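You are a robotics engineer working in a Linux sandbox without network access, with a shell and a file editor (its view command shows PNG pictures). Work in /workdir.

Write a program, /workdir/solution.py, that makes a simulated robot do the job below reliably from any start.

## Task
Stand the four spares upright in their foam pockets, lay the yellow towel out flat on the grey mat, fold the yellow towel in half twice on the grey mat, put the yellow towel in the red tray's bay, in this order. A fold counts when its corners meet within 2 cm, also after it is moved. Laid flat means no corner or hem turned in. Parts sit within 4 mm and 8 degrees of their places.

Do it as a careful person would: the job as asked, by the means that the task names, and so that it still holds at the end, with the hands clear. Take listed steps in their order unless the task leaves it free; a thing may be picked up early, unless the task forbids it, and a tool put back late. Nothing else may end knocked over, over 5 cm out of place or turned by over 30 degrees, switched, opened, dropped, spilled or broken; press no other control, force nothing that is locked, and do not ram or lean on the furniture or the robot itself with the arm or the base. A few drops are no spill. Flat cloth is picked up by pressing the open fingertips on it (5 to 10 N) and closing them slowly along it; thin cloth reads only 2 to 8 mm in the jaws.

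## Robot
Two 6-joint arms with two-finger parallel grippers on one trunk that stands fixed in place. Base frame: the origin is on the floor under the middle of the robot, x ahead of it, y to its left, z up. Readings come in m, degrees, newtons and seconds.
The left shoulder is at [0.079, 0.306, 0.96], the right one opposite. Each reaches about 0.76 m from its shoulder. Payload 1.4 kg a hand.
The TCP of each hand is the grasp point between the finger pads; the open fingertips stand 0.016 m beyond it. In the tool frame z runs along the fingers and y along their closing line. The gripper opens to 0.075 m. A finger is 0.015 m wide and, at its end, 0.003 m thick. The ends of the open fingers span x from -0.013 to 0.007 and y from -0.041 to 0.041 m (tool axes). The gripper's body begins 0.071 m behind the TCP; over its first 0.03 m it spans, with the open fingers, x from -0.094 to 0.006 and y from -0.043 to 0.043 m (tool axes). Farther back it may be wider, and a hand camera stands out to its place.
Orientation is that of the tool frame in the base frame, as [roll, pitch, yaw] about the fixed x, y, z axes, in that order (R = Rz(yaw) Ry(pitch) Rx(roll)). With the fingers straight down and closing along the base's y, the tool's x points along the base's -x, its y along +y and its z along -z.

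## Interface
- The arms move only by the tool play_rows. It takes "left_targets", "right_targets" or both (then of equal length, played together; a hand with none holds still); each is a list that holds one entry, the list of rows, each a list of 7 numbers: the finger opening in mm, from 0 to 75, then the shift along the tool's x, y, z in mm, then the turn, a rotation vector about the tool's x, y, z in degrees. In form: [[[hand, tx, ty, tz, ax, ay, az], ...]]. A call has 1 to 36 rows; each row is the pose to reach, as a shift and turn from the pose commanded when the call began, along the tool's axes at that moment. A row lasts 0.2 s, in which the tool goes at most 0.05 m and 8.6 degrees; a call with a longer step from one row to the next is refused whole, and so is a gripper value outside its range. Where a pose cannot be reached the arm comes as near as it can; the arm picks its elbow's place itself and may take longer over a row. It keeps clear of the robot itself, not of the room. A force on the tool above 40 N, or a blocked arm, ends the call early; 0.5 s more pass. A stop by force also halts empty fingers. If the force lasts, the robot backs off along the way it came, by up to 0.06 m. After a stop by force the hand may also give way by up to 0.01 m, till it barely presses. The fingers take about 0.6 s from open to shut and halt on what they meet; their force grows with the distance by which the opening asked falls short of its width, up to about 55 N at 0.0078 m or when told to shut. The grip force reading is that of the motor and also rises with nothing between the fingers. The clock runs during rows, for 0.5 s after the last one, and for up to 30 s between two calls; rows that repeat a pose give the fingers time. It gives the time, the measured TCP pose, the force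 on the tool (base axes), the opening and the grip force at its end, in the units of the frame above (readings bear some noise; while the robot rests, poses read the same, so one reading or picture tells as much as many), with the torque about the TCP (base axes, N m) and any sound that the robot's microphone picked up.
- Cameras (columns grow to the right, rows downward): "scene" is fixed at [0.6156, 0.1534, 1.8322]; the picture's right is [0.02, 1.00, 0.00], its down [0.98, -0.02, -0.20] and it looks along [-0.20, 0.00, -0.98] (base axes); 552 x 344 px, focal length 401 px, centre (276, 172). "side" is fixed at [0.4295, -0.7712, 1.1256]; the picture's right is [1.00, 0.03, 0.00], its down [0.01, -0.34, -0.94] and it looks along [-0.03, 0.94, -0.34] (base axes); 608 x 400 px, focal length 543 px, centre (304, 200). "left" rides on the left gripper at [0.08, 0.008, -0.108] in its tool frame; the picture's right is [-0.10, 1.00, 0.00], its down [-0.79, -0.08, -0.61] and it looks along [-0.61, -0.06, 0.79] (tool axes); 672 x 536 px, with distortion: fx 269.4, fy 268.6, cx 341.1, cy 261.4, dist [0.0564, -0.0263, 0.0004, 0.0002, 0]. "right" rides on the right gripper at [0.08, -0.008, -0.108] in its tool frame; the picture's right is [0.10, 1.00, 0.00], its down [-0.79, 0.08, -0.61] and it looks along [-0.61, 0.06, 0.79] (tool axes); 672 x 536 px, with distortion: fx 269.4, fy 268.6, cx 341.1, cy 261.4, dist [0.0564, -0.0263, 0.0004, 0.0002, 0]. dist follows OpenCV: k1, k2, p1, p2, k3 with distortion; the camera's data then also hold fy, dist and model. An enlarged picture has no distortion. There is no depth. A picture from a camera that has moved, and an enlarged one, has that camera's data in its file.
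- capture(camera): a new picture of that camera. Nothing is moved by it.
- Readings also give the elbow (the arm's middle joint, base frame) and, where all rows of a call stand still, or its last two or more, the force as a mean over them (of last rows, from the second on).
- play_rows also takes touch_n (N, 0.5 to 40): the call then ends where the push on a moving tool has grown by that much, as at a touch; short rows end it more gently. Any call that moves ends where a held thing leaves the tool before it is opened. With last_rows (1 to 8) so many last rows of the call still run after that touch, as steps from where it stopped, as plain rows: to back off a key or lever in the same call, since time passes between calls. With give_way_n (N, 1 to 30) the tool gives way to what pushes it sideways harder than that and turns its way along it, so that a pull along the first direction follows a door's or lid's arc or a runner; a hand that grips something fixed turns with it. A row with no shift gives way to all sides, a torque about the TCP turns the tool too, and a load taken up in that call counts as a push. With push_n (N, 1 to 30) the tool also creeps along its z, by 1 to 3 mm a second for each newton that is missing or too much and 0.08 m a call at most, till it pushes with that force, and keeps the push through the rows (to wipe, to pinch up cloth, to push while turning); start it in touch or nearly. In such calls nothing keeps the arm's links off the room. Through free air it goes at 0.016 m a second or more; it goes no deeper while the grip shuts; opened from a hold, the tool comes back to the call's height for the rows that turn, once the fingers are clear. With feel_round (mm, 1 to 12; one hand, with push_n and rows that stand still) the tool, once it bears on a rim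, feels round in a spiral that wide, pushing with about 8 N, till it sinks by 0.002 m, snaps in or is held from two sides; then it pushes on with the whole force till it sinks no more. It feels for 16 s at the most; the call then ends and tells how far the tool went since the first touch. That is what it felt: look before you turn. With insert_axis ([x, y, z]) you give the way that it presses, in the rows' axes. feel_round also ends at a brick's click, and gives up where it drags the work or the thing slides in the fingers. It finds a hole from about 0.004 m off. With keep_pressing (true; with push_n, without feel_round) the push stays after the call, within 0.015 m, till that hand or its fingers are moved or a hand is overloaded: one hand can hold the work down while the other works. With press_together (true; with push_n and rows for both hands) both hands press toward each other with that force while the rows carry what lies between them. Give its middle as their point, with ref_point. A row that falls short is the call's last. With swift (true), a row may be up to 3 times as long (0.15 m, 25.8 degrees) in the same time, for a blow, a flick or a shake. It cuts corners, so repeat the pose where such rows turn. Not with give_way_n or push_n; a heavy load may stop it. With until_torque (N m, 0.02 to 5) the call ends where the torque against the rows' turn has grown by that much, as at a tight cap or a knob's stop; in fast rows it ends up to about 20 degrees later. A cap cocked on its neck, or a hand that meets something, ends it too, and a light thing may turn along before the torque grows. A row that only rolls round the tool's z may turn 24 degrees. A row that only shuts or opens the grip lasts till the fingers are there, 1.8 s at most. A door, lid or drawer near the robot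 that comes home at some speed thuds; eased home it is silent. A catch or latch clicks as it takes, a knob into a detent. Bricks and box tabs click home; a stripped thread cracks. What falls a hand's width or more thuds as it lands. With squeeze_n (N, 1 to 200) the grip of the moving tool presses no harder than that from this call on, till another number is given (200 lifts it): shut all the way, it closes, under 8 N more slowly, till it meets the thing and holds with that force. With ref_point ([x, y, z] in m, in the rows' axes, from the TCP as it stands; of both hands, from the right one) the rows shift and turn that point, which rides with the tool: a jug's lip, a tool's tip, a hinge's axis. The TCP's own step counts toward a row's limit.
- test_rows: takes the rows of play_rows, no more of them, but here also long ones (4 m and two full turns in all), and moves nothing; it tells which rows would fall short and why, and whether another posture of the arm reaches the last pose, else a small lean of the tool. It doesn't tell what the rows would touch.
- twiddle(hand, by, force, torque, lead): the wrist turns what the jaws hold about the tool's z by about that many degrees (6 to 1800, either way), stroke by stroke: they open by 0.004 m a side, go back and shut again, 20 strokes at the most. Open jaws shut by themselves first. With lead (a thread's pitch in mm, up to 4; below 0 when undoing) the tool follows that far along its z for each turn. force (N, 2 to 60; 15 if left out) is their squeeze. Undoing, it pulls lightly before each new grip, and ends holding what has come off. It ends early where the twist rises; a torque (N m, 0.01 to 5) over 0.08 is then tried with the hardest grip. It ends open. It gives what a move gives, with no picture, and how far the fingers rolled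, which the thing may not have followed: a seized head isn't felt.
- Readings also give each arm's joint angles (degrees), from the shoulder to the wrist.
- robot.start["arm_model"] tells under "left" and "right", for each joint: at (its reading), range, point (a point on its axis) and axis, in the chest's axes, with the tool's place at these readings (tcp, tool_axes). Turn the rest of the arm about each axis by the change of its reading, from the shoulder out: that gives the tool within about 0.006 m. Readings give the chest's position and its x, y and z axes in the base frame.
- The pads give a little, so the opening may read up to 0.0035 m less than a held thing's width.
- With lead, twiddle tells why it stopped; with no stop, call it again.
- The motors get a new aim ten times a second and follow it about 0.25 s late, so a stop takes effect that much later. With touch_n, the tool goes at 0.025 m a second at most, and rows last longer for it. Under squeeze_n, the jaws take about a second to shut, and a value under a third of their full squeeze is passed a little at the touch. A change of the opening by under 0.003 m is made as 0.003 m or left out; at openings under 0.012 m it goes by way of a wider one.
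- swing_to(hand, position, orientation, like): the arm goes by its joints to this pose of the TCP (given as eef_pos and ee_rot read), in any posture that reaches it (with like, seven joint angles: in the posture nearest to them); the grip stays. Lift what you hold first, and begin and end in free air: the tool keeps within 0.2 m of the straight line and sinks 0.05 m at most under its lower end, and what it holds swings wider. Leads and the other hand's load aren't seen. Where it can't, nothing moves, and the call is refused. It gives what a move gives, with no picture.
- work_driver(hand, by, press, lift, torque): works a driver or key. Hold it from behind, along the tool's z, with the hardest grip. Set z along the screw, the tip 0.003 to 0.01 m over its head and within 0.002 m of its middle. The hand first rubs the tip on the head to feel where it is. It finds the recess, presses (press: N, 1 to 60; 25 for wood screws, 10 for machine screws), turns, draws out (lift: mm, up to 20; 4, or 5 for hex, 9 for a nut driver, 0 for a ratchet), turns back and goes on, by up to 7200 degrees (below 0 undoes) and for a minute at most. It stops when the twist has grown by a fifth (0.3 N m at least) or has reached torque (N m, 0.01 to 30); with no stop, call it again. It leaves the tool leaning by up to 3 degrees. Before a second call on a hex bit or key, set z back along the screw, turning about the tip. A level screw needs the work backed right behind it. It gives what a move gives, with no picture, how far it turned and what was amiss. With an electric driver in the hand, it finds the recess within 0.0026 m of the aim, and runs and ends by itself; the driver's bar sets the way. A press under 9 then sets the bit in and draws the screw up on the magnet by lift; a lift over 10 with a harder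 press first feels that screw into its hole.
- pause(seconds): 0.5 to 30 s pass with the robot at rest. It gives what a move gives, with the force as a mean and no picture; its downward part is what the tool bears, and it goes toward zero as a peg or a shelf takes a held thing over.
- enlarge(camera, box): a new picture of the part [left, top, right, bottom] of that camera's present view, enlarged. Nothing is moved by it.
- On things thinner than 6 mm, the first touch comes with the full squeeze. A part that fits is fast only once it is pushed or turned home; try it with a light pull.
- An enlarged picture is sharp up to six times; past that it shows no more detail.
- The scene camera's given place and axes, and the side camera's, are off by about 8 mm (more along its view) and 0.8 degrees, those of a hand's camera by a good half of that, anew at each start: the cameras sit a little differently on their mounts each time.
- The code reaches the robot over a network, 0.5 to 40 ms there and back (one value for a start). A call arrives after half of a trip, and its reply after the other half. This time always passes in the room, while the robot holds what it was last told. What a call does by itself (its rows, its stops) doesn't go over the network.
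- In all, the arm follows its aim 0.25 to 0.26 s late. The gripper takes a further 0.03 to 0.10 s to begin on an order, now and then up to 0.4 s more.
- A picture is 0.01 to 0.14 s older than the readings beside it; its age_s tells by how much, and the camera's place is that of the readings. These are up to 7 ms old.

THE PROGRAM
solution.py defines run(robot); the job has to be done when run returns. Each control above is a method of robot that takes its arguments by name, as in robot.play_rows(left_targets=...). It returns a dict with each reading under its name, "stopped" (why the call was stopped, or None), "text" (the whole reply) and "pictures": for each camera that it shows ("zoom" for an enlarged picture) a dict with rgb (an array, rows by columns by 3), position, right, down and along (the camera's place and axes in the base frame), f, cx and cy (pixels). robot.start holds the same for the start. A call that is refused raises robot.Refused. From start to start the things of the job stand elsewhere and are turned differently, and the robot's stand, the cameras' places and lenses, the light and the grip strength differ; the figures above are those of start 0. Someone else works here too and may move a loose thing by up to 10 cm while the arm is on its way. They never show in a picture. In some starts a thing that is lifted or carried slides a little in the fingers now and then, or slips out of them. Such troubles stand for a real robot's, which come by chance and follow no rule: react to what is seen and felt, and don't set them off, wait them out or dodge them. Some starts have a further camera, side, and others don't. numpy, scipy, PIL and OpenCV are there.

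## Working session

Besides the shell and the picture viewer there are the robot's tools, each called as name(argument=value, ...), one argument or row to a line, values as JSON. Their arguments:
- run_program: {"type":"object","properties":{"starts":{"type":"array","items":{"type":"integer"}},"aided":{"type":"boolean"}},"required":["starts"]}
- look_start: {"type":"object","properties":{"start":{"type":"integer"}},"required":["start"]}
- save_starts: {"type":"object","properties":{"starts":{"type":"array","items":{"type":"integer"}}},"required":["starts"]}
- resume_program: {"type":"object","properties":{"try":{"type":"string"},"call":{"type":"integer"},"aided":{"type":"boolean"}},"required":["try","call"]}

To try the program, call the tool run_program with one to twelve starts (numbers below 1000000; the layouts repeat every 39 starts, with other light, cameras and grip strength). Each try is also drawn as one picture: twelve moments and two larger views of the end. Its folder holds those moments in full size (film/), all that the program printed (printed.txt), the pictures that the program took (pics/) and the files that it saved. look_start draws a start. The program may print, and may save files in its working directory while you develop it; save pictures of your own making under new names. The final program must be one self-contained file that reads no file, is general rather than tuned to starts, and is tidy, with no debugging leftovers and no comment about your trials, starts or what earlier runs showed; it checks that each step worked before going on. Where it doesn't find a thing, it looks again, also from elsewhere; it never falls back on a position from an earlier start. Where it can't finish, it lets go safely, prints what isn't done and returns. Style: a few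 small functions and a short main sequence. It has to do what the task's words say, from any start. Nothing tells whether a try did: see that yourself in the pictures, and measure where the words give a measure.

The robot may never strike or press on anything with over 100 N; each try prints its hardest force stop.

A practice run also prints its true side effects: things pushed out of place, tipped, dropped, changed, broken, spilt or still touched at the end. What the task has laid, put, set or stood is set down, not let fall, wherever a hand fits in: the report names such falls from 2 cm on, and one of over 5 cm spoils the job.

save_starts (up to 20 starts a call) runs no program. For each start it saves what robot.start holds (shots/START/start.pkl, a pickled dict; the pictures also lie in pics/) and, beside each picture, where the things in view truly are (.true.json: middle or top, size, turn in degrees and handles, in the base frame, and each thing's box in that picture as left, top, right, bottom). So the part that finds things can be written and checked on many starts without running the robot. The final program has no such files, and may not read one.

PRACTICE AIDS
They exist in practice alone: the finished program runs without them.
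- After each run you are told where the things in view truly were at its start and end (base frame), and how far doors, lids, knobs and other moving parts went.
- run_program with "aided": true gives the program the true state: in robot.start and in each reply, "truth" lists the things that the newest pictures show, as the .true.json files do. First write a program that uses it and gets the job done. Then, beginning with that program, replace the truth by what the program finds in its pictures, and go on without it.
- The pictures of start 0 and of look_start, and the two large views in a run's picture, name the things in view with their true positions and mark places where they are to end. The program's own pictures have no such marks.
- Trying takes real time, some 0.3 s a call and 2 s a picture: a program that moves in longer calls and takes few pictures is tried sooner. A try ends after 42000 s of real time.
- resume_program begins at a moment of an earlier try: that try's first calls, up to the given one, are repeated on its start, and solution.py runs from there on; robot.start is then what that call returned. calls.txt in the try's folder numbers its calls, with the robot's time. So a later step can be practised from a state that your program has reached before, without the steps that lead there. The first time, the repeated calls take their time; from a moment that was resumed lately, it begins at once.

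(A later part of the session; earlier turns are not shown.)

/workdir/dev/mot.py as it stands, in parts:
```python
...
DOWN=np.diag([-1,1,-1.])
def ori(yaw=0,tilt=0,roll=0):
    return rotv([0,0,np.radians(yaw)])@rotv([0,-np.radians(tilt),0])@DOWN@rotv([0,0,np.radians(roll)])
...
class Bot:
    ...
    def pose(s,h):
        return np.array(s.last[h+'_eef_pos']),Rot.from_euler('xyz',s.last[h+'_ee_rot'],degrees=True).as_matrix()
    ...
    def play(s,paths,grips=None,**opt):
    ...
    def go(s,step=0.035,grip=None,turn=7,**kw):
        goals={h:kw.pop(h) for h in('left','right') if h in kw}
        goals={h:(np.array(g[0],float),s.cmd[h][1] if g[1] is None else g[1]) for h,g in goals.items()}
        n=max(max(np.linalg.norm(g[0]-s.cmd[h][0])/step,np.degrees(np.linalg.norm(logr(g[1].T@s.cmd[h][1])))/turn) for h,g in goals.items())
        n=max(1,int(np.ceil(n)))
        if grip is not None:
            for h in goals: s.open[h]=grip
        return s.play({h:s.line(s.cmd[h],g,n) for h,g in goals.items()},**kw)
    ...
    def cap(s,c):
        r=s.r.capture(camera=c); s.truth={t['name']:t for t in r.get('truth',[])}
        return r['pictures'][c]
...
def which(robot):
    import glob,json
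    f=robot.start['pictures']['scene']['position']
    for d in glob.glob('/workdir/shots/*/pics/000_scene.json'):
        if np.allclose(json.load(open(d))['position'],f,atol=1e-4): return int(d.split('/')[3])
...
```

run_program(
  starts=[9,12,19],
  aided=true,
)

```text
start 9: the program ran to its end; ended at 24 s after 21 calls; force stops 0; side effects: none; picture: runs/005_start9/film.png
truly, at the start (base frame, m): small solder reel middle [0.246, 0.474, 0.761], turned 13.0 degrees; flux jar middle [0.343, 0.463, 0.761], turned 143.0 degrees; crimp box middle [0.494, 0.369, 0.76], turned 7.0 degrees; white run capacitor middle [0.373, 0.39, 0.772], turned -50.0 degrees; yellow towel middle [0.326, 0.121, 0.758], its own corners [[0.342, 0.208, 0.738], [0.399, 0.115, 0.739], [0.362, -0.029, 0.738], [0.378, 0.184, 0.765]], 26% lying open; grey mat top [0.39, 0.135, 0.735], turned -90.0 degrees; red tray's bay top [0.407, -0.195, 0.739], turned -90.0 degrees; narrow spares board middle [0.339, 0.429, 0.739], turned -89.0 degrees; red call-out tray middle [0.365, -0.195, 0.75], turned -90.0 degrees
truly, at the end (base frame, m): small solder reel middle [0.246, 0.474, 0.761], turned 13.0 degrees; flux jar middle [0.343, 0.463, 0.761], turned 143.0 degrees; crimp box middle [0.494, 0.369, 0.76], turned 7.0 degrees; white run capacitor middle [0.373, 0.39, 0.772], turned -50.0 degrees; yellow towel middle [0.327, 0.119, 0.757], its own corners [[0.342, 0.208, 0.738], [0.399, 0.115, 0.739], [0.368, -0.035, 0.738], [0.378, 0.184, 0.766]], 27% lying open; grey mat top [0.39, 0.135, 0.735], turned -90.0 degrees; red tray's bay top [0.407, -0.195, 0.739], turned -90.0 degrees; red call-out tray middle [0.365, -0.195, 0.75], turned -90.0 degrees;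 narrow spares board middle [0.339, 0.429, 0.739], turned -89.0 degrees; blue t-shirt middle [0.526, 0.617, 0.781], its own corners (two of the hem, then the upper outer ends) [[0.569, 0.715, 0.737], [0.55, 0.683, 0.736], [0.486, 0.714, 0.766], [0.5, 0.713, 0.739]], the middle of its top edge [0.505, 0.558, 0.814], 12% lying open
Tue Dec 29 23:14:39 2026
over t=2.7 right p=[ 0.3571 -0.016   0.7745] e=[-2.4  3.6 11.5] r=[ 0.4  0.1 -0.4] F=[-0.3, 0.3, 0.8] w=0.0304 g=0.0 stop=None
touch t=4.5 right p=[ 0.3604 -0.0122  0.7578] e=[0. 0. 0.] r=[0. 0. 0.] F=[-0.1, -0.2, 2.5] w=0.0304 g=0.6 stop=stopped in row 2 (right hand): the force on the tool changed by as much as was asked; the commanded pose now lies on the row's line, as far along as the tool got
press t=5.2 right p=[ 0.3605 -0.0121  0.7575] e=[1.  7.5 7.7] r=[ 1.1 -0.6 -0.2] F=[0.4, 0.0, 3.0] w=0.0304 g=0.2 stop=None
shut t=8.3 right p=[ 0.3605 -0.012   0.7574] e=[1.  7.6 7.6] r=[ 1.1 -0.6 -0.2] F=[0.7, -0.1, 2.5] w=0.0 g=40.4 stop=None
lift t=9.1 right p=[ 0.3566 -0.0159  0.7631] e=[ -2.9   3.7 -16.7] r=[ 0.4  0.4 -0.2] F=[0.6, 1.1, -1.1] w=0.0 g=40.3 stop=None
up t=13.6 left p=[0.25   0.449  0.9554] e=[ 0.  -1.   5.4] r=[ 0.8 -0.2  0.5] F=[1.1, -1.2, 2.8] w=0.0749 g=0.0 stop=None
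up t=13.6 right p=[0.3578 0.0791 1.1636] e=[ -2.2  -0.9 -16.4] r=[-1.3  1.1  0.3] F=[-0.7, -1.0, -1.9] w=0.0 g=39.8 stop=None
TOWEL [[0.342, 0.208, 0.738], [0.399, 0.115, 0.739], [0.368, -0.035, 0.738], [0.378, 0.184, 0.766]] 0.27 0.804 [0.052, 0.109, 0.153, 0.221]
TOWEL [[0.342, 0.208, 0.738], [0.399, 0.115, 0.739], [0.368, -0.035, 0.738], [0.378, 0.184, 0.766]] 0.27 0.804 [0.052, 0.109, 0.153, 0.221]
102.39074802398682 Tue Dec 29 23:16:21 2026

start 12: the program ran to its end; ended at 28 s after 29 calls; force stops 0; side effects: none; picture: runs/005_start12/film.png
truly, at the start (base frame, m): small solder reel middle [0.329, 0.34, 0.757], turned 164.0 degrees; flux jar middle [0.217, 0.479, 0.761], turned 115.0 degrees; crimp box middle [0.342, 0.489, 0.758], turned 3.0 degrees; white run capacitor middle [0.292, 0.424, 0.772], turned -178.0 degrees; yellow towel middle [0.326, 0.121, 0.758], its own corners [[0.342, 0.208, 0.738], [0.399, 0.115, 0.739], [0.362, -0.029, 0.738], [0.378, 0.184, 0.765]], 26% lying open; grey mat top [0.39, 0.135, 0.735], turned -90.0 degrees; red tray's bay top [0.407, -0.195, 0.739], turned -90.0 degrees; narrow spares board middle [0.363, 0.417, 0.739], turned -91.0 degrees; red call-out tray middle [0.365, -0.195, 0.75], turned -90.0 degrees; blue t-shirt middle [0.526, 0.617, 0.781], its own corners (two of the hem, then the upper outer ends) [[0.569, 0.715, 0.737], [0.55, 0.683, 0.736], [0.486, 0.714, 0.766], [0.5, 0.713, 0.739]], the middle of its top edge [0.505, 0.558, 0.814], 12% lying open
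truly, at the end (base frame, m): small solder reel middle [0.329, 0.34, 0.757], turned 164.0 degrees; flux jar middle [0.217, 0.479, 0.761], turned 115.0 degrees; crimp box middle [0.342, 0.489, 0.758], turned 3.0 degrees; white run capacitor middle [0.292, 0.424, 0.772], turned -178.0 degrees; yellow towel middle [0.327, 0.119, 0.757], its own corners [[0.342, 0.208, 0.738], [0.399, 0.115, 0.739], [0.366, -0.035, 0.738], [0.378, 0.184, 0.765]], 27% lying open; grey mat top [0.39, 0.135, 0.735], turned -90.0 degrees; red tray's bay top [0.407, -0.195, 0.739], turned -90.0 degrees; red call-out tray middle [0.365, -0.195, 0.75], turned -90.0 degrees; narrow spares board middle [0.363, 0.417, 0.739], turned -91.0 degrees
ht hand): the force on the tool changed by as much as was asked; the commanded pose now lies on the row's line, as far along as the tool got
press t=5.2 right p=[ 0.3601 -0.0156  0.7563] e=[-4.1  2.7  7.7] r=[ 0.3  0.4 -0.1] F=[1.4, 0.2, 3.4] w=0.0302 g=0.2 stop=None
shut t=15.4 right p=[ 0.3604 -0.0149  0.7558] e=[-3.8  3.4  7.2] r=[ 0.4  0.3 -0.1] F=[0.9, 0.5, 2.1] w=0.0 g=34.5 stop=None
lift t=16.1 right p=[ 0.357  -0.0191  0.7616] e=[ -7.2  -0.8 -17. ] r=[-0.4  1.1 -0.2] F=[0.4, 0.0, -1.5] w=0.0 g=35.1 stop=None
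TOWEL [[0.342, 0.208, 0.738], [0.399, 0.115, 0.739], [0.366, -0.035, 0.738], [0.378, 0.184, 0.765]] 0.27 0.802 [0.051, 0.109, 0.154, 0.221]
over t=18.8 left p=[0.365  0.1807 0.8153] e=[-14.5  11.5  25.2] r=[0.3 0.3 1.2] F=[-4.1, 1.4, 1.1] w=0.0245 g=0.2 stop=None
low t=19.5 left p=[0.3651 0.1806 0.8153] e=[-14.4  11.4  45.2] r=[0.3 0.3 1.1] F=[-3.1, 2.4, 0.3] w=0.0245 g=0.0 stop=None
shut t=21.2 left p=[0.3661 0.1801 0.8152] e=[-13.4  10.9  45.1] r=[0.1 0.1 1. ] F=[-3.7, 1.7, 1.6] w=0.0 g=40.9 stop=None
lift t=22.2 left p=[0.3713 0.1765 0.8621] e=[-8.2  7.3 32. ] r=[ 0.1 -0.2  0.8] F=[-0.7, 1.1, -1.3] w=0.0 g=40.8 stop=None
TOWEL [[0.342, 0.208, 0.738], [0.399, 0.115, 0.739], [0.366, -0.035, 0.738], [0.378, 0.184, 0.765]] 0.27 0.802 [0.051, 0.109, 0.154, 0.221]
up t=24.6 left p=[0.4753 0.2489 1.0849] e=[-14.7   8.9  24.9] r=[ 2.   2.7 -0.5] F=[-0.2, 0.5, -1.8] w=0.0 g=41.0 stop=None
up t=24.6 right p=[ 0.482  -0.0059  1.0375] e=[ -8.    4.1 -22.5] r=[-1.7  3.   1.4] F=[-0.1, 0.8, -0.4] w=0.0 g=34.9 stop=None
TOWEL [[0.342, 0.208, 0.738], [0.399, 0.115, 0.739], [0.366, -0.035, 0.738], [0.378, 0.184, 0.765]] 0.27 0.802 [0.051, 0.109, 0.154, 0.221]
up t=25.4 left p=[0.4776 0.2676 1.0866] e=[-12.4   7.6  26.6] r=[0.5 2.5 1.4] F=[-1.6, 0.4, -1.4] w=0.0 g=40.7 stop=None
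up t=25.4 right p=[ 0.4874 -0.0269  1.0515] e=[-2.6  3.1 -8.5] r=[-0.5  1.7 -1. ] F=[3.8, 2.6, 3.7] w=0.0 g=34.1 stop=None
TOWEL [[0.342, 0.208, 0.738], [0.399, 0.115, 0.739], [0.366, -0.035, 0.738], [0.378, 0.184, 0.765]] 0.27 0.802 [0.051, 0.109, 0.154, 0.221]
down t=28.3 left p=[0.2452 0.2647 0.8471] e=[25.2  4.7 82.1] r=[-2.2 -4.1 -0.2] F=[1.7, 0.4, 0.9] w=0.0 g=40.9 stop=None
down t=28.3 right p=[ 0.2424 -0.0274  0.798 ] e=[22.4  2.6 33. ] r=[ 2.  -2.8  0.1] F=[1.2, -0.1, 1.4] w=0.0 g=34.7 stop=None
TOWEL [[0.342, 0.208, 0.738], [0.399, 0.115, 0.739], [0.366, -0.035, 0.738], [0.378, 0.184, 0.765]] 0.27 0.802 [0.051, 0.109, 0.154, 0.221]
151.6303288936615 Tue Dec 29 23:17:11 2026

start 19: the program ran to its end; ended at 23 s after 29 calls; force stops 0; side effects: none; picture: runs/005_start19/film.png
truly, at the start (base frame, m): small solder reel middle [0.441, 0.374, 0.761], turned -160.0 degrees; flux jar middle [0.205, 0.498, 0.757], turned 9.0 degrees; crimp box middle [0.275, 0.359, 0.76], turned 126.0 degrees; white run capacitor middle [0.436, 0.461, 0.772], turned -180.0 degrees; yellow towel middle [0.326, 0.121, 0.758], its own corners [[0.342, 0.208, 0.738], [0.399, 0.115, 0.739], [0.362, -0.029, 0.738], [0.378, 0.184, 0.765]], 26% lying open; grey mat top [0.39, 0.135, 0.735], turned -90.0 degrees; red tray's bay top [0.407, -0.195, 0.739], turned -90.0 degrees; narrow spares board middle [0.344, 0.423, 0.739], turned -88.0 degrees; red call-out tray middle [0.365, -0.195, 0.75], turned -90.0 degrees; blue t-shirt middle [0.526, 0.617, 0.781], its own corners (two of the hem, then the upper outer ends) [[0.569, 0.715, 0.737], [0.55, 0.683, 0.736], [0.486, 0.714, 0.766], [0.5, 0.713, 0.739]], the middle of its top edge [0.505, 0.558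, 0.814], 12% lying open
truly, at the end (base frame, m): small solder reel middle [0.441, 0.374, 0.761], turned -160.0 degrees; flux jar middle [0.205, 0.498, 0.757], turned 9.0 degrees; crimp box middle [0.275, 0.359, 0.76], turned 126.0 degrees; white run capacitor middle [0.436, 0.461, 0.772], turned -180.0 degrees; yellow towel middle [0.327, 0.119, 0.756], its own corners [[0.345, 0.213, 0.738], [0.399, 0.115, 0.738], [0.367, -0.032, 0.738], [0.379, 0.182, 0.761]], 27% lying open; grey mat top [0.39, 0.135, 0.735], turned -90.0 degrees; red tray's bay top [0.407, -0.195, 0.739], turned -90.0 degrees; narrow spares board middle [0.344, 0.423, 0.739], turned -88.0 degrees; red call-out tray middle [0.365, -0.195, 0.75], turned -90.0 degrees
n row 2 (right hand): the force on the tool changed by as much as was asked; the commanded pose now lies on the row's line, as far along as the tool got
press t=5.4 right p=[ 0.358  -0.0155  0.7566] e=[0.6 7.7 7.9] r=[ 1.3 -0.6 -0.2] F=[-0.2, 0.1, 4.2] w=0.0304 g=0.5 stop=None
shut t=8.4 right p=[ 0.3579 -0.015   0.7566] e=[0.5 8.2 7.9] r=[ 1.4 -0.4 -0.2] F=[-1.1, -0.6, 4.0] w=0.0 g=41.7 stop=None
lift t=9.3 right p=[ 0.3522 -0.0207  0.7631] e=[ -5.2   2.5 -15.6] r=[ 0.2  0.8 -0.2] F=[0.1, -0.7, -0.9] w=0.0 g=41.3 stop=None
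TOWEL [[0.342, 0.208, 0.738], [0.399, 0.115, 0.739], [0.367, -0.032, 0.738], [0.378, 0.184, 0.766]] 0.26 0.803 [0.052, 0.109, 0.15, 0.218]
over t=12.1 left p=[0.3721 0.1745 0.7947] e=[-9.7  3.8  1.8] r=[ 0.4  1.2 -0.3] F=[-3.3, 2.4, 0.0] w=0.0252 g=0.1 stop=None
low t=12.8 left p=[0.3773 0.1728 0.7775] e=[-4.5  2.1  4.6] r=[ 0.2  0.8 -0.2] F=[-1.9, 0.2, 1.0] w=0.0252 g=0.1 stop=None
shut t=15.2 left p=[0.3821 0.1713 0.7768] e=[0.3 0.6 3.9] r=[-0.1 -0.4 -0.2] F=[-0.7, 0.5, 1.1] w=0.0 g=41.9 stop=None
lift t=16.2 left p=[0.3841 0.1712 0.8228] e=[  2.3   0.5 -10.1] r=[-0.2 -0.6 -0.2] F=[-0.1, 0.2, -0.4] w=0.0 g=41.2 stop=None
TOWEL [[0.345, 0.213, 0.738], [0.399, 0.115, 0.738], [0.367, -0.032, 0.738], [0.379, 0.182, 0.761]] 0.27 0.801 [0.051, 0.112, 0.15, 0.216]
up t=19.2 left p=[0.4857 0.2395 1.0423] e=[ -4.3  -0.5 -17.7] r=[0.2 3.5 2.4] F=[1.1, -0.7, -2.0] w=0.0 g=41.6 stop=None
up t=19.2 right p=[ 0.4827 -0.0087  1.0418] e=[ -7.3   1.3 -18.2] r=[-0.6  2.2  1. ] F=[0.8, -1.0, -1.8] w=0.0 g=41.1 stop=None
TOWEL [[0.345, 0.213, 0.738], [0.399, 0.115, 0.738], [0.367, -0.032, 0.738], [0.379, 0.182, 0.761]] 0.27 0.801 [0.051, 0.112, 0.15, 0.216]
up t=20.1 left p=[0.4885 0.2592 1.0438] e=[ -1.5  -0.8 -16.2] r=[0.4 2.7 1.4] F=[0.3, 0.5, -1.5] w=0.0 g=41.5 stop=None
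up t=20.1 right p=[ 0.488  -0.0289  1.0553] e=[-2.   1.1 -4.7] r=[ 0.4  0.7 -1.2] F=[4.3, 2.1, 2.5] w=0.0 g=41.3 stop=None
TOWEL [[0.345, 0.213, 0.738], [0.399, 0.115, 0.738], [0.367, -0.032, 0.738], [0.379, 0.182, 0.761]] 0.27 0.801 [0.051, 0.112, 0.15, 0.216]
down t=23.1 left p=[0.2249 0.261  0.7755] e=[ 4.9  1.  10.5] r=[-0.5  0.1 -0.6] F=[-0.6, 0.7, 2.0] w=0.0 g=41.9 stop=None
down t=23.1 right p=[ 0.2368 -0.0248  0.7832] e=[16.8  5.2 18.2] r=[ 1.6 -2.5  0.4] F=[1.2, 0.7, 1.3] w=0.0 g=41.8 stop=None
TOWEL [[0.345, 0.213, 0.738], [0.399, 0.115, 0.738], [0.367, -0.032, 0.738], [0.379, 0.182, 0.761]] 0.27 0.801 [0.051, 0.112, 0.15, 0.216]
126.60674810409546 Tue Dec 29 23:16:44 2026
```

```bash
cd /workdir; cat > solution.py <<'E'
import sys; sys.path.insert(0,'/workdir/dev')
from mot import *
def run(robot):
    b=Bot(robot); T={t['name']:t for t in robot.start['truth']}; k=which(robot)
    t0=time.time(); M=np.array(T['grey mat']['top']); log=[]
    rng=np.random.default_rng(k)
    def rec(tag,pics=None):
        l={a:v for a,v in b.last.items() if a not in('pictures','truth')}
        log.append(dict(tag=tag,cmd={h:(c[0].copy(),c[1].copy()) for h,c in b.cmd.items()},rep=l,pics=pics))
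        pickle.dump(log,open('log.pkl','wb'))
    rec('start')
    for h,p in(('left',[0.33,0.36,0.90]),('right',[0.33,-0.12,0.90])):
        b.last=robot.swing_to(hand=h,position=p,orientation=[180,0,180]); b.cmd[h]=(np.array(p),DOWN.copy()); rec('swing'); print(b.last['text'][:200])
    for i in range(9):
        g={}
        for h,by in(('left',0.3),('right',-0.3)):
            while True:
                p=np.array([rng.uniform(M[0]-0.18,M[0]+0.08), M[1]+(rng.uniform(0.1,0.3) if h=='left' else rng.uniform(-0.42,-0.22)), rng.uniform(0.84,0.90)])
                r=np.hypot(p[0]-0.06,p[1]-by)
                if r<0.56: break
            tilt=max(rng.uniform(-5,15),(r-0.43)*260)
            g[h]=(p,ori(np.degrees(np.arctan2(p[1]-by,p[0]-0.06)),tilt,rng.uniform(-50,50)))
        b.go(**g); rec('go',{h:b.cap(h) for h in g})
        if i%3==0:
            b.last=robot.pause(seconds=1.0); rec('pause')
        if i%3==1:
            for j in range(2):
                b.go(**{h:(b.cmd[h][0]+g[h][0]-b.pose(h)[0],None) for h in g}); rec('fix')
        if i%3==2:
            rows={h:[(g[h][0]+a*np.array([1,1,1])*0.012*(-1)**j,g[h][1]) for j,a in enumerate([1,.8,.6,.4,.2,0])] for h in g}
            b.play(rows); rec('dither')
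    print(time.time()-t0)
E
```

```text
(no output)
```

run_program(
  starts=[0,1,5,9,14,17,2,3,4,6,7,8],
  aided=true,
)

```text
start 0: the program ran to its end; ended at 34 s after 41 calls; force stops 0; side effects: none; picture: runs/006_start0/film.png
truly, at the start (base frame, m): small solder reel middle [0.343, 0.429, 0.761], turned 60.0 degrees; flux jar middle [0.615, 0.39, 0.757], turned 69.0 degrees; crimp box middle [0.456, 0.547, 0.757], turned -122.0 degrees; white run capacitor middle [0.383, 0.524, 0.772], turned 54.0 degrees; yellow towel middle [0.476, 0.171, 0.758], its own corners [[0.492, 0.258, 0.738], [0.549, 0.165, 0.739], [0.512, 0.021, 0.738], [0.528, 0.234, 0.765]], 26% lying open; grey mat top [0.54, 0.185, 0.735], turned -90.0 degrees; red tray's bay top [0.557, -0.145, 0.739], turned -90.0 degrees; narrow spares board middle [0.495, 0.47, 0.739], turned -90.0 degrees; red call-out tray middle [0.515, -0.145, 0.75], turned -90.0 degrees
truly, at the end (base frame, m): small solder reel middle [0.343, 0.429, 0.761], turned 60.0 degrees; flux jar middle [0.615, 0.39, 0.757], turned 69.0 degrees; crimp box middle [0.456, 0.547, 0.757], turned -122.0 degrees; white run capacitor middle [0.383, 0.524, 0.772], turned 54.0 degrees; yellow towel middle [0.476, 0.171, 0.758], its own corners [[0.492, 0.258, 0.738], [0.549, 0.165, 0.739], [0.512, 0.021, 0.738], [0.528, 0.234, 0.765]], 26% lying open; grey mat top [0.54, 0.185, 0.735], turned -90.0 degrees; red tray's bay top [0.557, -0.145, 0.739], turned -90.0 degrees; narrow spares board middle [0.495, 0.47, 0.739], turned -90.0 degrees; red call-out tray middle [0.515, -0.145, 0.75], turned -90.0 degrees; blue t-shirt middle [0.676, 0.667, 0.781], its own corners (two of the hem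, then the upper outer ends) [[0.719, 0.765, 0.737], [0.7, 0.733, 0.736], [0.636, 0.764, 0.766], [0.65, 0.763, 0.739]], the middle of its top edge [0.655, 0.608, 0.814], 12% lying open
t: 0.8
left_eef_pos: [0.3235, 0.363, 0.9071]
left_ee_rot: [179.8, -1.4, 178.2]
left_force: [0.8, 1.2, -0.3]
left_wrist_torque: [0.05, 0.08, -0.09]
left_grip_width: 0.075
left_gripper_force: 0.1
left_j
t: 1.9
left_eef_pos: [0.331, 0.3626, 0.9047]
left_ee_rot: [179.5, 0.4, 179.6]
left_force: [0.3, 0.7, 0.7]
left_wrist_torque: [0.0, 0.04, -0.02]
left_grip_width: 0.075
left_gripper_force: 0.1
left_join
124.44520568847656

start 1: the program ran to its end; ended at 40 s after 41 calls; force stops 0; side effects: none; picture: runs/006_start1/film.png
truly, at the start (base frame, m): small solder reel middle [0.298, 0.396, 0.761], turned -142.0 degrees; flux jar middle [0.591, 0.357, 0.757], turned -177.0 degrees; crimp box middle [0.485, 0.395, 0.76], turned -100.0 degrees; white run capacitor middle [0.586, 0.46, 0.772], turned -178.0 degrees; yellow towel middle [0.426, 0.121, 0.758], its own corners [[0.442, 0.208, 0.738], [0.499, 0.115, 0.739], [0.462, -0.029, 0.738], [0.478, 0.184, 0.765]], 26% lying open; grey mat top [0.49, 0.135, 0.735], turned -90.0 degrees; red tray's bay top [0.507, -0.195, 0.739], turned -90.0 degrees; red call-out tray middle [0.465, -0.195, 0.75], turned -90.0 degrees; narrow spares board middle [0.445, 0.432, 0.739], turned -88.0 degrees
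truly, at the end (base frame, m): small solder reel middle [0.298, 0.396, 0.761], turned -142.0 degrees; flux jar middle [0.591, 0.357, 0.757], turned -177.0 degrees; crimp box middle [0.401, 0.439, 0.76], turned -102.0 degrees; white run capacitor middle [0.586, 0.46, 0.772], turned -178.0 degrees; yellow towel middle [0.426, 0.121, 0.758], its own corners [[0.442, 0.208, 0.738], [0.499, 0.115, 0.739], [0.462, -0.029, 0.738], [0.478, 0.184, 0.765]], 26% lying open; grey mat top [0.49, 0.135, 0.735], turned -90.0 degrees; red tray's bay top [0.507, -0.195, 0.739], turned -90.0 degrees; red call-out tray middle [0.465, -0.195, 0.75], turned -90.0 degrees; narrow spares board middle [0.445, 0.432, 0.739], turned -88.0 degrees; blue t-shirt middle [0.626, 0.617, 0.781], its own corners (two of the hem, then the upper outer ends) [[0.669, 0.715, 0.737], [0.65, 0.683, 0.736], [0.586, 0.714, 0.766], [0.6, 0.713, 0.739]], the middle of its top edge [0.605, 0.558, 0.814], 12% lying open
t: 1.2
left_eef_pos: [0.3268, 0.3629, 0.9073]
left_ee_rot: [-179.9, -0.4, 177.0]
left_force: [0.9, 0.1, 1.6]
left_wrist_torque: [0.05, 0.06, -0.02]
left_grip_width: 0.0749
left_gripper_force: 0.0
left
t: 2.2
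left_eef_pos: [0.3319, 0.3606, 0.9061]
left_ee_rot: [179.9, 0.8, 179.6]
left_force: [0.1, -0.2, 1.9]
left_wrist_torque: [0.01, 0.05, -0.02]
left_grip_width: 0.0749
left_gripper_force: 0.1
left_
137.9546148777008

start 5: the program ran to its end; ended at 37 s after 41 calls; force stops 0; side effects: none; picture: runs/006_start5/film.png
truly, at the start (base frame, m): small solder reel middle [0.292, 0.507, 0.761], turned -57.0 degrees; flux jar middle [0.33, 0.438, 0.761], turned -159.0 degrees; crimp box middle [0.475, 0.397, 0.76], turned -56.0 degrees; white run capacitor middle [0.261, 0.363, 0.75], turned 2.0 degrees; yellow towel middle [0.376, 0.171, 0.758], its own corners [[0.392, 0.258, 0.738], [0.449, 0.165, 0.739], [0.412, 0.021, 0.738], [0.428, 0.234, 0.765]], 26% lying open; grey mat top [0.44, 0.185, 0.735], turned -90.0 degrees; red tray's bay top [0.457, -0.145, 0.739], turned -90.0 degrees; narrow spares board middle [0.391, 0.461, 0.739], turned -91.0 degrees; red call-out tray middle [0.415, -0.145, 0.75], turned -90.0 degrees; blue t-shirt middle [0.576, 0.667, 0.781], its own corners (two of the hem, then the upper outer ends) [[0.619, 0.765, 0.737], [0.6, 0.733, 0.736], [0.536, 0.764, 0.766], [0.55, 0.763, 0.739]], the middle of its top edge [0.555, 0.608, 0.814], 12% lying open
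truly, at the end (base frame, m): small solder reel middle [0.292, 0.507, 0.761], turned -57.0 degrees; flux jar middle [0.33, 0.438, 0.761], turned -159.0 degrees; crimp box middle [0.475, 0.397, 0.76], turned -56.0 degrees; white run capacitor middle [0.261, 0.363, 0.75], turned 2.0 degrees; yellow towel middle [0.376, 0.171, 0.758], its own corners [[0.392, 0.258, 0.738], [0.449, 0.165, 0.739], [0.412, 0.021, 0.738], [0.428, 0.234, 0.765]], 26% lying open; grey mat top [0.44, 0.185, 0.735], turned -90.0 degrees; red tray's bay top [0.457, -0.145, 0.739], turned -90.0 degrees; narrow spares board middle [0.391, 0.461, 0.739], turned -91.0 degrees; red call-out tray middle [0.415, -0.145, 0.75], turned -90.0 degrees; blue t-shirt middle [0.576, 0.667, 0.781], its own corners (two of the hem, then the upper outer ends) [[0.619, 0.765, 0.737], [0.6, 0.733, 0.736], [0.536, 0.764, 0.766], [0.55, 0.763, 0.739]], the middle of its top edge [0.555, 0.608, 0.814], 12% lying open; insulating tape middle [0.65, -0.54, 0.969], turned 0.0 degrees
t: 1.0
left_eef_pos: [0.3241, 0.3619, 0.9022]
left_ee_rot: [-179.7, -1.9, 177.3]
left_force: [1.6, -1.2, 0.6]
left_wrist_torque: [0.07, 0.07, -0.07]
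left_grip_width: 0.0749
left_gripper_force: 0.1
lef
t: 2.0
left_eef_pos: [0.3306, 0.3604, 0.9007]
left_ee_rot: [-180.0, -0.4, 179.4]
left_force: [1.5, 0.1, 0.8]
left_wrist_torque: [-0.01, 0.07, -0.04]
left_grip_width: 0.0749
left_gripper_force: 0.1
lef
132.8649320602417

start 9: the program ran to its end; ended at 36 s after 41 calls; force stops 0; side effects: none; picture: runs/006_start9/film.png
truly, at the start (base frame, m): small solder reel middle [0.246, 0.474, 0.761], turned 13.0 degrees; flux jar middle [0.343, 0.463, 0.761], turned 143.0 degrees; crimp box middle [0.494, 0.369, 0.76], turned 7.0 degrees; white run capacitor middle [0.373, 0.39, 0.772], turned -50.0 degrees; yellow towel middle [0.326, 0.121, 0.758], its own corners [[0.342, 0.208, 0.738], [0.399, 0.115, 0.739], [0.362, -0.029, 0.738], [0.378, 0.184, 0.765]], 26% lying open; grey mat top [0.39, 0.135, 0.735], turned -90.0 degrees; red tray's bay top [0.407, -0.195, 0.739], turned -90.0 degrees; narrow spares board middle [0.339, 0.429, 0.739], turned -89.0 degrees; red call-out tray middle [0.365, -0.195, 0.75], turned -90.0 degrees
truly, at the end (base frame, m): small solder reel middle [0.246, 0.474, 0.761], turned 13.0 degrees; flux jar middle [0.343, 0.463, 0.761], turned 143.0 degrees; crimp box middle [0.494, 0.369, 0.76], turned 7.0 degrees; white run capacitor middle [0.373, 0.39, 0.772], turned -50.0 degrees; yellow towel middle [0.326, 0.121, 0.758], its own corners [[0.342, 0.208, 0.738], [0.399, 0.115, 0.739], [0.362, -0.029, 0.738], [0.378, 0.184, 0.765]], 26% lying open; grey mat top [0.39, 0.135, 0.735], turned -90.0 degrees; red tray's bay top [0.407, -0.195, 0.739], turned -90.0 degrees; red call-out tray middle [0.365, -0.195, 0.75], turned -90.0 degrees; narrow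 spares board middle [0.339, 0.429, 0.739], turned -89.0 degrees; blue t-shirt middle [0.526, 0.617, 0.781], its own corners (two of the hem, then the upper outer ends) [[0.569, 0.715, 0.737], [0.55, 0.683, 0.736], [0.486, 0.714, 0.766], [0.5, 0.713, 0.739]], the middle of its top edge [0.505, 0.558, 0.814], 12% lying open
t: 0.9
left_eef_pos: [0.3234, 0.3554, 0.9066]
left_ee_rot: [179.8, -1.3, -177.9]
left_force: [0.8, -0.2, 0.6]
left_wrist_torque: [-0.08, 0.07, 0.05]
left_grip_width: 0.0749
left_gripper_force: 0.0
lef
t: 2.1
left_eef_pos: [0.3309, 0.36, 0.9049]
left_ee_rot: [179.5, 0.5, -179.6]
left_force: [-0.8, -0.6, 0.6]
left_wrist_torque: [-0.01, 0.0, 0.04]
left_grip_width: 0.0749
left_gripper_force: 0.1
left_j
132.19877576828003

start 14: the program ran to its end; ended at 34 s after 41 calls; force stops 0; side effects: none; picture: runs/006_start14/film.png
truly, at the start (base frame, m): small solder reel middle [0.343, 0.455, 0.761], turned 37.0 degrees; flux jar middle [0.229, 0.564, 0.761], turned 179.0 degrees; crimp box middle [0.297, 0.59, 0.758], turned -174.0 degrees; white run capacitor middle [0.459, 0.476, 0.772], turned -3.0 degrees; yellow towel middle [0.326, 0.221, 0.758], its own corners [[0.342, 0.308, 0.738], [0.399, 0.215, 0.739], [0.362, 0.071, 0.738], [0.378, 0.284, 0.765]], 26% lying open; grey mat top [0.39, 0.235, 0.735], turned -90.0 degrees; red tray's bay top [0.407, -0.095, 0.739], turned -90.0 degrees; red call-out tray middle [0.365, -0.095, 0.75], turned -90.0 degrees; narrow spares board middle [0.369, 0.518, 0.739], turned -88.0 degrees
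truly, at the end (base frame, m): small solder reel middle [0.343, 0.455, 0.761], turned 37.0 degrees; flux jar middle [0.229, 0.564, 0.761], turned 179.0 degrees; crimp box middle [0.297, 0.59, 0.758], turned -174.0 degrees; white run capacitor middle [0.459, 0.476, 0.772], turned -3.0 degrees; yellow towel middle [0.326, 0.221, 0.758], its own corners [[0.342, 0.308, 0.738], [0.399, 0.215, 0.739], [0.362, 0.071, 0.738], [0.378, 0.284, 0.765]], 26% lying open; grey mat top [0.39, 0.235, 0.735], turned -90.0 degrees; red tray's bay top [0.407, -0.095, 0.739], turned -90.0 degrees; red call-out tray middle [0.365, -0.095, 0.75], turned -90.0 degrees; narrow spares board middle [0.369, 0.518, 0.739], turned -88.0 degrees
t: 1.3
left_eef_pos: [0.3293, 0.364, 0.9076]
left_ee_rot: [-179.9, 0.2, 176.7]
left_force: [0.6, -0.3, 0.6]
left_wrist_torque: [0.03, 0.02, -0.03]
left_grip_width: 0.0751
left_gripper_force: 0.1
left_
t: 2.4
left_eef_pos: [0.333, 0.3611, 0.9067]
left_ee_rot: [-180.0, 1.0, 179.4]
left_force: [-0.4, -0.6, 1.5]
left_wrist_torque: [-0.01, 0.03, -0.07]
left_grip_width: 0.0751
left_gripper_force: 0.1
lef
123.68919110298157

start 17: the program ran to its end; ended at 35 s after 41 calls; force stops 0; side effects: none; picture: runs/006_start17/film.png
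truly, at the start (base frame, m): small solder reel middle [0.346, 0.368, 0.761], turned -161.0 degrees; flux jar middle [0.529, 0.301, 0.758], turned -14.0 degrees; crimp box middle [0.533, 0.392, 0.76], turned -19.0 degrees; white run capacitor middle [0.462, 0.396, 0.772], turned -94.0 degrees; yellow towel middle [0.476, 0.071, 0.758], its own corners [[0.492, 0.158, 0.738], [0.549, 0.065, 0.739], [0.512, -0.079, 0.738], [0.528, 0.134, 0.765]], 26% lying open; grey mat top [0.54, 0.085, 0.735], turned -90.0 degrees; red tray's bay top [0.557, -0.245, 0.739], turned -90.0 degrees; narrow spares board middle [0.501, 0.375, 0.739], turned -87.0 degrees; red call-out tray middle [0.515, -0.245, 0.75], turned -90.0 degrees
truly, at the end (base frame, m): small solder reel middle [0.346, 0.368, 0.761], turned -161.0 degrees; flux jar middle [0.529, 0.301, 0.758], turned -14.0 degrees; crimp box middle [0.533, 0.392, 0.76], turned -19.0 degrees; white run capacitor middle [0.462, 0.396, 0.772], turned -94.0 degrees; yellow towel middle [0.476, 0.071, 0.758], its own corners [[0.492, 0.158, 0.738], [0.549, 0.065, 0.739], [0.512, -0.079, 0.738], [0.528, 0.134, 0.765]], 26% lying open; grey mat top [0.54, 0.085, 0.735], turned -90.0 degrees; red tray's bay top [0.557, -0.245, 0.739], turned -90.0 degrees; narrow spares board middle [0.501, 0.375, 0.739], turned -87.0 degrees; red call-out tray middle [0.515, -0.245, 0.75], turned -90.0 degrees; blue t-shirt middle [0.676, 0.567, 0.781], its own corners (two of the hem, then the upper outer ends) [[0.719, 0.665, 0.737], [0.7, 0.633, 0.736], [0.636, 0.664, 0.766], [0.65, 0.663, 0.739]], the middle of its top edge [0.655, 0.508, 0.814], 12% lying open
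t: 1.0
left_eef_pos: [0.3221, 0.3553, 0.9083]
left_ee_rot: [-179.6, -1.7, -177.8]
left_force: [0.1, -0.2, 1.2]
left_wrist_torque: [-0.09, 0.02, 0.09]
left_grip_width: 0.075
left_gripper_force: 0.1
lef
t: 1.9
left_eef_pos: [0.3321, 0.3593, 0.906]
left_ee_rot: [180.0, 0.7, -179.5]
left_force: [1.1, -0.7, 1.3]
left_wrist_torque: [-0.03, 0.09, 0.01]
left_grip_width: 0.075
left_gripper_force: 0.1
left_j
128.75415349006653

start 2: the program ran to its end; ended at 34 s after 41 calls; force stops 0; side effects: none; picture: runs/006_start2/film.png
truly, at the start (base frame, m): small solder reel middle [0.307, 0.483, 0.761], turned 177.0 degrees; flux jar middle [0.338, 0.59, 0.757], turned -53.0 degrees; crimp box middle [0.485, 0.467, 0.76], turned 26.0 degrees; white run capacitor middle [0.479, 0.536, 0.772], turned -145.0 degrees; yellow towel middle [0.426, 0.221, 0.758], its own corners [[0.442, 0.308, 0.738], [0.499, 0.215, 0.739], [0.462, 0.071, 0.738], [0.478, 0.284, 0.765]], 26% lying open; grey mat top [0.49, 0.235, 0.735], turned -90.0 degrees; red tray's bay top [0.507, -0.095, 0.739], turned -90.0 degrees; red call-out tray middle [0.465, -0.095, 0.75], turned -90.0 degrees; narrow spares board middle [0.454, 0.516, 0.739], turned -87.0 degrees
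truly, at the end (base frame, m): small solder reel middle [0.307, 0.483, 0.761], turned 177.0 degrees; flux jar middle [0.338, 0.59, 0.757], turned -53.0 degrees; crimp box middle [0.485, 0.467, 0.76], turned 26.0 degrees; white run capacitor middle [0.479, 0.536, 0.772], turned -145.0 degrees; yellow towel middle [0.426, 0.221, 0.758], its own corners [[0.442, 0.308, 0.738], [0.499, 0.215, 0.739], [0.462, 0.071, 0.738], [0.478, 0.284, 0.765]], 26% lying open; grey mat top [0.49, 0.235, 0.735], turned -90.0 degrees; red tray's bay top [0.507, -0.095, 0.739], turned -90.0 degrees; red call-out tray middle [0.465, -0.095, 0.75], turned -90.0 degrees; narrow spares board middle [0.454, 0.516, 0.739], turned -87.0 degrees
t: 1.3
left_eef_pos: [0.3274, 0.3636, 0.8982]
left_ee_rot: [-179.6, -1.8, 176.9]
left_force: [4.4, 1.2, -0.1]
left_wrist_torque: [-0.01, 0.02, 0.01]
left_grip_width: 0.0749
left_gripper_force: 0.2
lef
t: 2.4
left_eef_pos: [0.33, 0.3604, 0.8971]
left_ee_rot: [-179.8, -1.1, 179.5]
left_force: [3.4, 0.9, 0.1]
left_wrist_torque: [-0.02, 0.01, -0.03]
left_grip_width: 0.0749
left_gripper_force: 0.1
left_
122.32627964019775

start 3: the program ran to its end; ended at 38 s after 41 calls; force stops 0; side effects: none; picture: runs/006_start3/film.png
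truly, at the start (base frame, m): small solder reel middle [0.539, 0.468, 0.761], turned -106.0 degrees; flux jar middle [0.553, 0.398, 0.761], turned -51.0 degrees; crimp box middle [0.297, 0.384, 0.76], turned 148.0 degrees; white run capacitor middle [0.492, 0.336, 0.75], turned 5.0 degrees; yellow towel middle [0.426, 0.121, 0.758], its own corners [[0.442, 0.208, 0.738], [0.499, 0.115, 0.739], [0.462, -0.029, 0.738], [0.478, 0.184, 0.765]], 26% lying open; grey mat top [0.49, 0.135, 0.735], turned -90.0 degrees; red tray's bay top [0.507, -0.195, 0.739], turned -90.0 degrees; red call-out tray middle [0.465, -0.195, 0.75], turned -90.0 degrees; narrow spares board middle [0.441, 0.432, 0.739], turned -89.0 degrees
truly, at the end (base frame, m): small solder reel middle [0.539, 0.468, 0.761], turned -106.0 degrees; flux jar middle [0.553, 0.398, 0.761], turned -51.0 degrees; crimp box middle [0.297, 0.384, 0.76], turned 148.0 degrees; white run capacitor middle [0.492, 0.336, 0.75], turned 5.0 degrees; yellow towel middle [0.426, 0.121, 0.758], its own corners [[0.442, 0.208, 0.738], [0.499, 0.115, 0.739], [0.462, -0.029, 0.738], [0.478, 0.184, 0.765]], 26% lying open; grey mat top [0.49, 0.135, 0.735], turned -90.0 degrees; red tray's bay top [0.507, -0.195, 0.739], turned -90.0 degrees; red call-out tray middle [0.465, -0.195, 0.75], turned -90.0 degrees; narrow spares board middle [0.441, 0.432, 0.739], turned -89.0 degrees; insulating tape middle [0.7, -0.59, 0.969], turned 0.0 degrees; blue t-shirt middle [0.626, 0.617, 0.781], its own corners (two of the hem, then the upper outer ends) [[0.669, 0.715, 0.737], [0.65, 0.683, 0.736], [0.586, 0.714, 0.766], [0.6, 0.713, 0.739]], the middle of its top edge [0.605, 0.558, 0.814], 12% lying open
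t: 1.5
left_eef_pos: [0.3319, 0.3595, 0.9038]
left_ee_rot: [179.3, 0.5, -179.7]
left_force: [0.6, -1.2, 1.6]
left_wrist_torque: [0.01, 0.0, -0.01]
left_grip_width: 0.0751
left_gripper_force: 0.1
left_
t: 2.4
left_eef_pos: [0.3319, 0.3595, 0.9037]
left_ee_rot: [179.3, 0.5, -179.7]
left_force: [1.0, 0.1, 0.9]
left_wrist_torque: [0.02, 0.04, 0.03]
left_grip_width: 0.0751
left_gripper_force: 0.2
left_j
135.43199849128723

start 4: the program ran to its end; ended at 35 s after 41 calls; force stops 0; side effects: none; picture: runs/006_start4/film.png
truly, at the start (base frame, m): small solder reel middle [0.53, 0.345, 0.758], turned -34.0 degrees; flux jar middle [0.271, 0.464, 0.757], turned 104.0 degrees; crimp box middle [0.321, 0.373, 0.76], turned -99.0 degrees; white run capacitor middle [0.334, 0.48, 0.772], turned -112.0 degrees; yellow towel middle [0.426, 0.121, 0.758], its own corners [[0.442, 0.208, 0.738], [0.499, 0.115, 0.739], [0.462, -0.029, 0.738], [0.478, 0.184, 0.765]], 26% lying open; grey mat top [0.49, 0.135, 0.735], turned -90.0 degrees; red tray's bay top [0.507, -0.195, 0.739], turned -90.0 degrees; narrow spares board middle [0.445, 0.42, 0.739], turned -90.0 degrees; red call-out tray middle [0.465, -0.195, 0.75], turned -90.0 degrees
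truly, at the end (base frame, m): small solder reel middle [0.53, 0.345, 0.758], turned -34.0 degrees; flux jar middle [0.271, 0.464, 0.757], turned 104.0 degrees; crimp box middle [0.321, 0.373, 0.76], turned -99.0 degrees; white run capacitor middle [0.334, 0.48, 0.772], turned -112.0 degrees; yellow towel middle [0.426, 0.121, 0.758], its own corners [[0.442, 0.208, 0.738], [0.499, 0.115, 0.739], [0.462, -0.029, 0.738], [0.478, 0.184, 0.765]], 26% lying open; grey mat top [0.49, 0.135, 0.735], turned -90.0 degrees; red tray's bay top [0.507, -0.195, 0.739], turned -90.0 degrees; red call-out tray middle [0.465, -0.195, 0.75], turned -90.0 degrees; narrow spares board middle [0.445, 0.42, 0.739], turned -90.0 degrees; blue t-shirt middle [0.626, 0.617, 0.781], its own corners (two of the hem, then the upper outer ends) [[0.669, 0.715, 0.737], [0.65, 0.683, 0.736], [0.586, 0.714, 0.766], [0.6, 0.713, 0.739]], the middle of its top edge [0.605, 0.558, 0.814], 12% lying open
t: 1.0
left_eef_pos: [0.3192, 0.3562, 0.9003]
left_ee_rot: [179.6, -2.0, -177.5]
left_force: [-2.5, 0.3, -1.4]
left_wrist_torque: [-0.07, 0.02, 0.03]
left_grip_width: 0.075
left_gripper_force: 0.0
lef
t: 1.9
left_eef_pos: [0.3237, 0.3599, 0.8996]
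left_ee_rot: [179.6, -0.9, -179.5]
left_force: [-2.4, -0.7, -0.7]
left_wrist_torque: [0.05, 0.01, 0.01]
left_grip_width: 0.075
left_gripper_force: 0.0
lef
123.45765280723572

start 6: the program ran to its end; ended at 36 s after 41 calls; force stops 0; side effects: none; picture: runs/006_start6/film.png
truly, at the start (base frame, m): small solder reel middle [0.376, 0.415, 0.761], turned -134.0 degrees; flux jar middle [0.261, 0.469, 0.761], turned 152.0 degrees; crimp box middle [0.39, 0.512, 0.76], turned 140.0 degrees; white run capacitor middle [0.541, 0.468, 0.772], turned 127.0 degrees; yellow towel middle [0.376, 0.171, 0.758], its own corners [[0.392, 0.258, 0.738], [0.449, 0.165, 0.739], [0.412, 0.021, 0.738], [0.428, 0.234, 0.765]], 26% lying open; grey mat top [0.44, 0.185, 0.735], turned -90.0 degrees; red tray's bay top [0.457, -0.145, 0.739], turned -90.0 degrees; red call-out tray middle [0.415, -0.145, 0.75], turned -90.0 degrees; narrow spares board middle [0.397, 0.476, 0.739], turned -85.0 degrees
truly, at the end (base frame, m): small solder reel middle [0.376, 0.415, 0.761], turned -134.0 degrees; flux jar middle [0.261, 0.469, 0.761], turned 152.0 degrees; crimp box middle [0.39, 0.512, 0.76], turned 140.0 degrees; white run capacitor middle [0.541, 0.468, 0.772], turned 127.0 degrees; yellow towel middle [0.376, 0.171, 0.758], its own corners [[0.392, 0.258, 0.738], [0.449, 0.165, 0.739], [0.412, 0.021, 0.738], [0.428, 0.234, 0.765]], 26% lying open; grey mat top [0.44, 0.185, 0.735], turned -90.0 degrees; red tray's bay top [0.457, -0.145, 0.739], turned -90.0 degrees; narrow spares board middle [0.397, 0.476, 0.739], turned -85.0 degrees; red call-out tray middle [0.415, -0.145, 0.75], turned -90.0 degrees; blue t-shirt middle [0.576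, 0.667, 0.781], its own corners (two of the hem, then the upper outer ends) [[0.619, 0.765, 0.737], [0.6, 0.733, 0.736], [0.536, 0.764, 0.766], [0.55, 0.763, 0.739]], the middle of its top edge [0.555, 0.608, 0.814], 12% lying open
t: 1.3
left_eef_pos: [0.3273, 0.3631, 0.9076]
left_ee_rot: [-179.7, -0.4, 176.8]
left_force: [0.3, 0.1, 1.1]
left_wrist_torque: [-0.01, 0.09, -0.03]
left_grip_width: 0.075
left_gripper_force: 0.0
left
t: 2.3
left_eef_pos: [0.3325, 0.3605, 0.9066]
left_ee_rot: [-179.9, 0.8, 179.5]
left_force: [0.7, 1.3, 1.3]
left_wrist_torque: [0.02, 0.07, -0.01]
left_grip_width: 0.075
left_gripper_force: 0.1
left_j
128.47560167312622

start 7: the program ran to its end; ended at 36 s after 41 calls; force stops 0; side effects: none; picture: runs/006_start7/film.png
truly, at the start (base frame, m): small solder reel middle [0.651, 0.466, 0.761], turned 94.0 degrees; flux jar middle [0.463, 0.398, 0.761], turned -51.0 degrees; crimp box middle [0.562, 0.502, 0.76], turned -57.0 degrees; white run capacitor middle [0.497, 0.563, 0.75], turned 4.0 degrees; yellow towel middle [0.476, 0.171, 0.758], its own corners [[0.492, 0.258, 0.738], [0.549, 0.165, 0.739], [0.512, 0.021, 0.738], [0.528, 0.234, 0.765]], 26% lying open; grey mat top [0.54, 0.185, 0.735], turned -90.0 degrees; red tray's bay top [0.557, -0.145, 0.739], turned -90.0 degrees; red call-out tray middle [0.515, -0.145, 0.75], turned -90.0 degrees; narrow spares board middle [0.495, 0.458, 0.739], turned -85.0 degrees
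truly, at the end (base frame, m): small solder reel middle [0.651, 0.466, 0.761], turned 94.0 degrees; flux jar middle [0.463, 0.398, 0.761], turned -51.0 degrees; crimp box middle [0.562, 0.502, 0.76], turned -57.0 degrees; white run capacitor middle [0.497, 0.563, 0.75], turned 4.0 degrees; yellow towel middle [0.476, 0.171, 0.758], its own corners [[0.492, 0.258, 0.738], [0.549, 0.165, 0.739], [0.512, 0.021, 0.738], [0.528, 0.234, 0.765]], 26% lying open; grey mat top [0.54, 0.185, 0.735], turned -90.0 degrees; red tray's bay top [0.557, -0.145, 0.739], turned -90.0 degrees; red call-out tray middle [0.515, -0.145, 0.75], turned -90.0 degrees; narrow spares board middle [0.495, 0.458, 0.739], turned -85.0 degrees; blue t-shirt middle [0.676, 0.667, 0.781], its own corners (two of the hem, then the upper outer ends) [[0.719, 0.765, 0.737], [0.7, 0.733, 0.736], [0.636, 0.764, 0.766], [0.65, 0.763, 0.739]], the middle of its top edge [0.655, 0.608, 0.814], 12% lying open
t: 1.3
left_eef_pos: [0.3273, 0.3627, 0.9072]
left_ee_rot: [-179.9, -0.2, 176.8]
left_force: [0.6, 0.3, 1.8]
left_wrist_torque: [-0.02, 0.07, -0.05]
left_grip_width: 0.0751
left_gripper_force: 0.0
lef
t: 2.2
left_eef_pos: [0.332, 0.3598, 0.9064]
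left_ee_rot: [179.9, 0.9, 179.4]
left_force: [-0.5, 0.0, 1.1]
left_wrist_torque: [-0.01, 0.02, -0.02]
left_grip_width: 0.0751
left_gripper_force: 0.1
left_
126.5359616279602

start 8: the program ran to its end; ended at 36 s after 41 calls; force stops 0; side effects: none; picture: runs/006_start8/film.png
truly, at the start (base frame, m): small solder reel middle [0.617, 0.392, 0.757], turned 79.0 degrees; flux jar middle [0.292, 0.473, 0.761], turned 38.0 degrees; crimp box middle [0.357, 0.376, 0.76], turned 46.0 degrees; white run capacitor middle [0.428, 0.325, 0.75], turned 177.0 degrees; yellow towel middle [0.426, 0.121, 0.758], its own corners [[0.442, 0.208, 0.738], [0.499, 0.115, 0.739], [0.462, -0.029, 0.738], [0.478, 0.184, 0.765]], 26% lying open; grey mat top [0.49, 0.135, 0.735], turned -90.0 degrees; red tray's bay top [0.507, -0.195, 0.739], turned -90.0 degrees; narrow spares board middle [0.443, 0.432, 0.739], turned -90.0 degrees; red call-out tray middle [0.465, -0.195, 0.75], turned -90.0 degrees
truly, at the end (base frame, m): small solder reel middle [0.617, 0.392, 0.757], turned 79.0 degrees; flux jar middle [0.292, 0.473, 0.761], turned 38.0 degrees; crimp box middle [0.357, 0.376, 0.76], turned 46.0 degrees; white run capacitor middle [0.428, 0.325, 0.75], turned 177.0 degrees; yellow towel middle [0.426, 0.121, 0.758], its own corners [[0.442, 0.208, 0.738], [0.499, 0.115, 0.739], [0.462, -0.029, 0.738], [0.478, 0.184, 0.765]], 26% lying open; grey mat top [0.49, 0.135, 0.735], turned -90.0 degrees; red tray's bay top [0.507, -0.195, 0.739], turned -90.0 degrees; red call-out tray middle [0.465, -0.195, 0.75], turned -90.0 degrees; narrow spares board middle [0.443, 0.432, 0.739], turned -90.0 degrees; blue t-shirt middle [0.626, 0.617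, 0.781], its own corners (two of the hem, then the upper outer ends) [[0.669, 0.715, 0.737], [0.65, 0.683, 0.736], [0.586, 0.714, 0.766], [0.6, 0.713, 0.739]], the middle of its top edge [0.605, 0.558, 0.814], 12% lying open; insulating tape middle [0.7, -0.59, 0.969], turned 0.0 degrees
t: 0.8
left_eef_pos: [0.3238, 0.357, 0.907]
left_ee_rot: [179.7, -1.5, -179.2]
left_force: [1.7, -0.5, 0.0]
left_wrist_torque: [-0.02, 0.05, 0.02]
left_grip_width: 0.0749
left_gripper_force: 0.1
left_
t: 1.9
left_eef_pos: [0.3313, 0.3594, 0.9048]
left_ee_rot: [179.4, 0.3, -179.9]
left_force: [0.8, -0.8, 1.9]
left_wrist_torque: [0.0, 0.04, 0.02]
left_grip_width: 0.0749
left_gripper_force: 0.1
left_j
127.76330661773682
```

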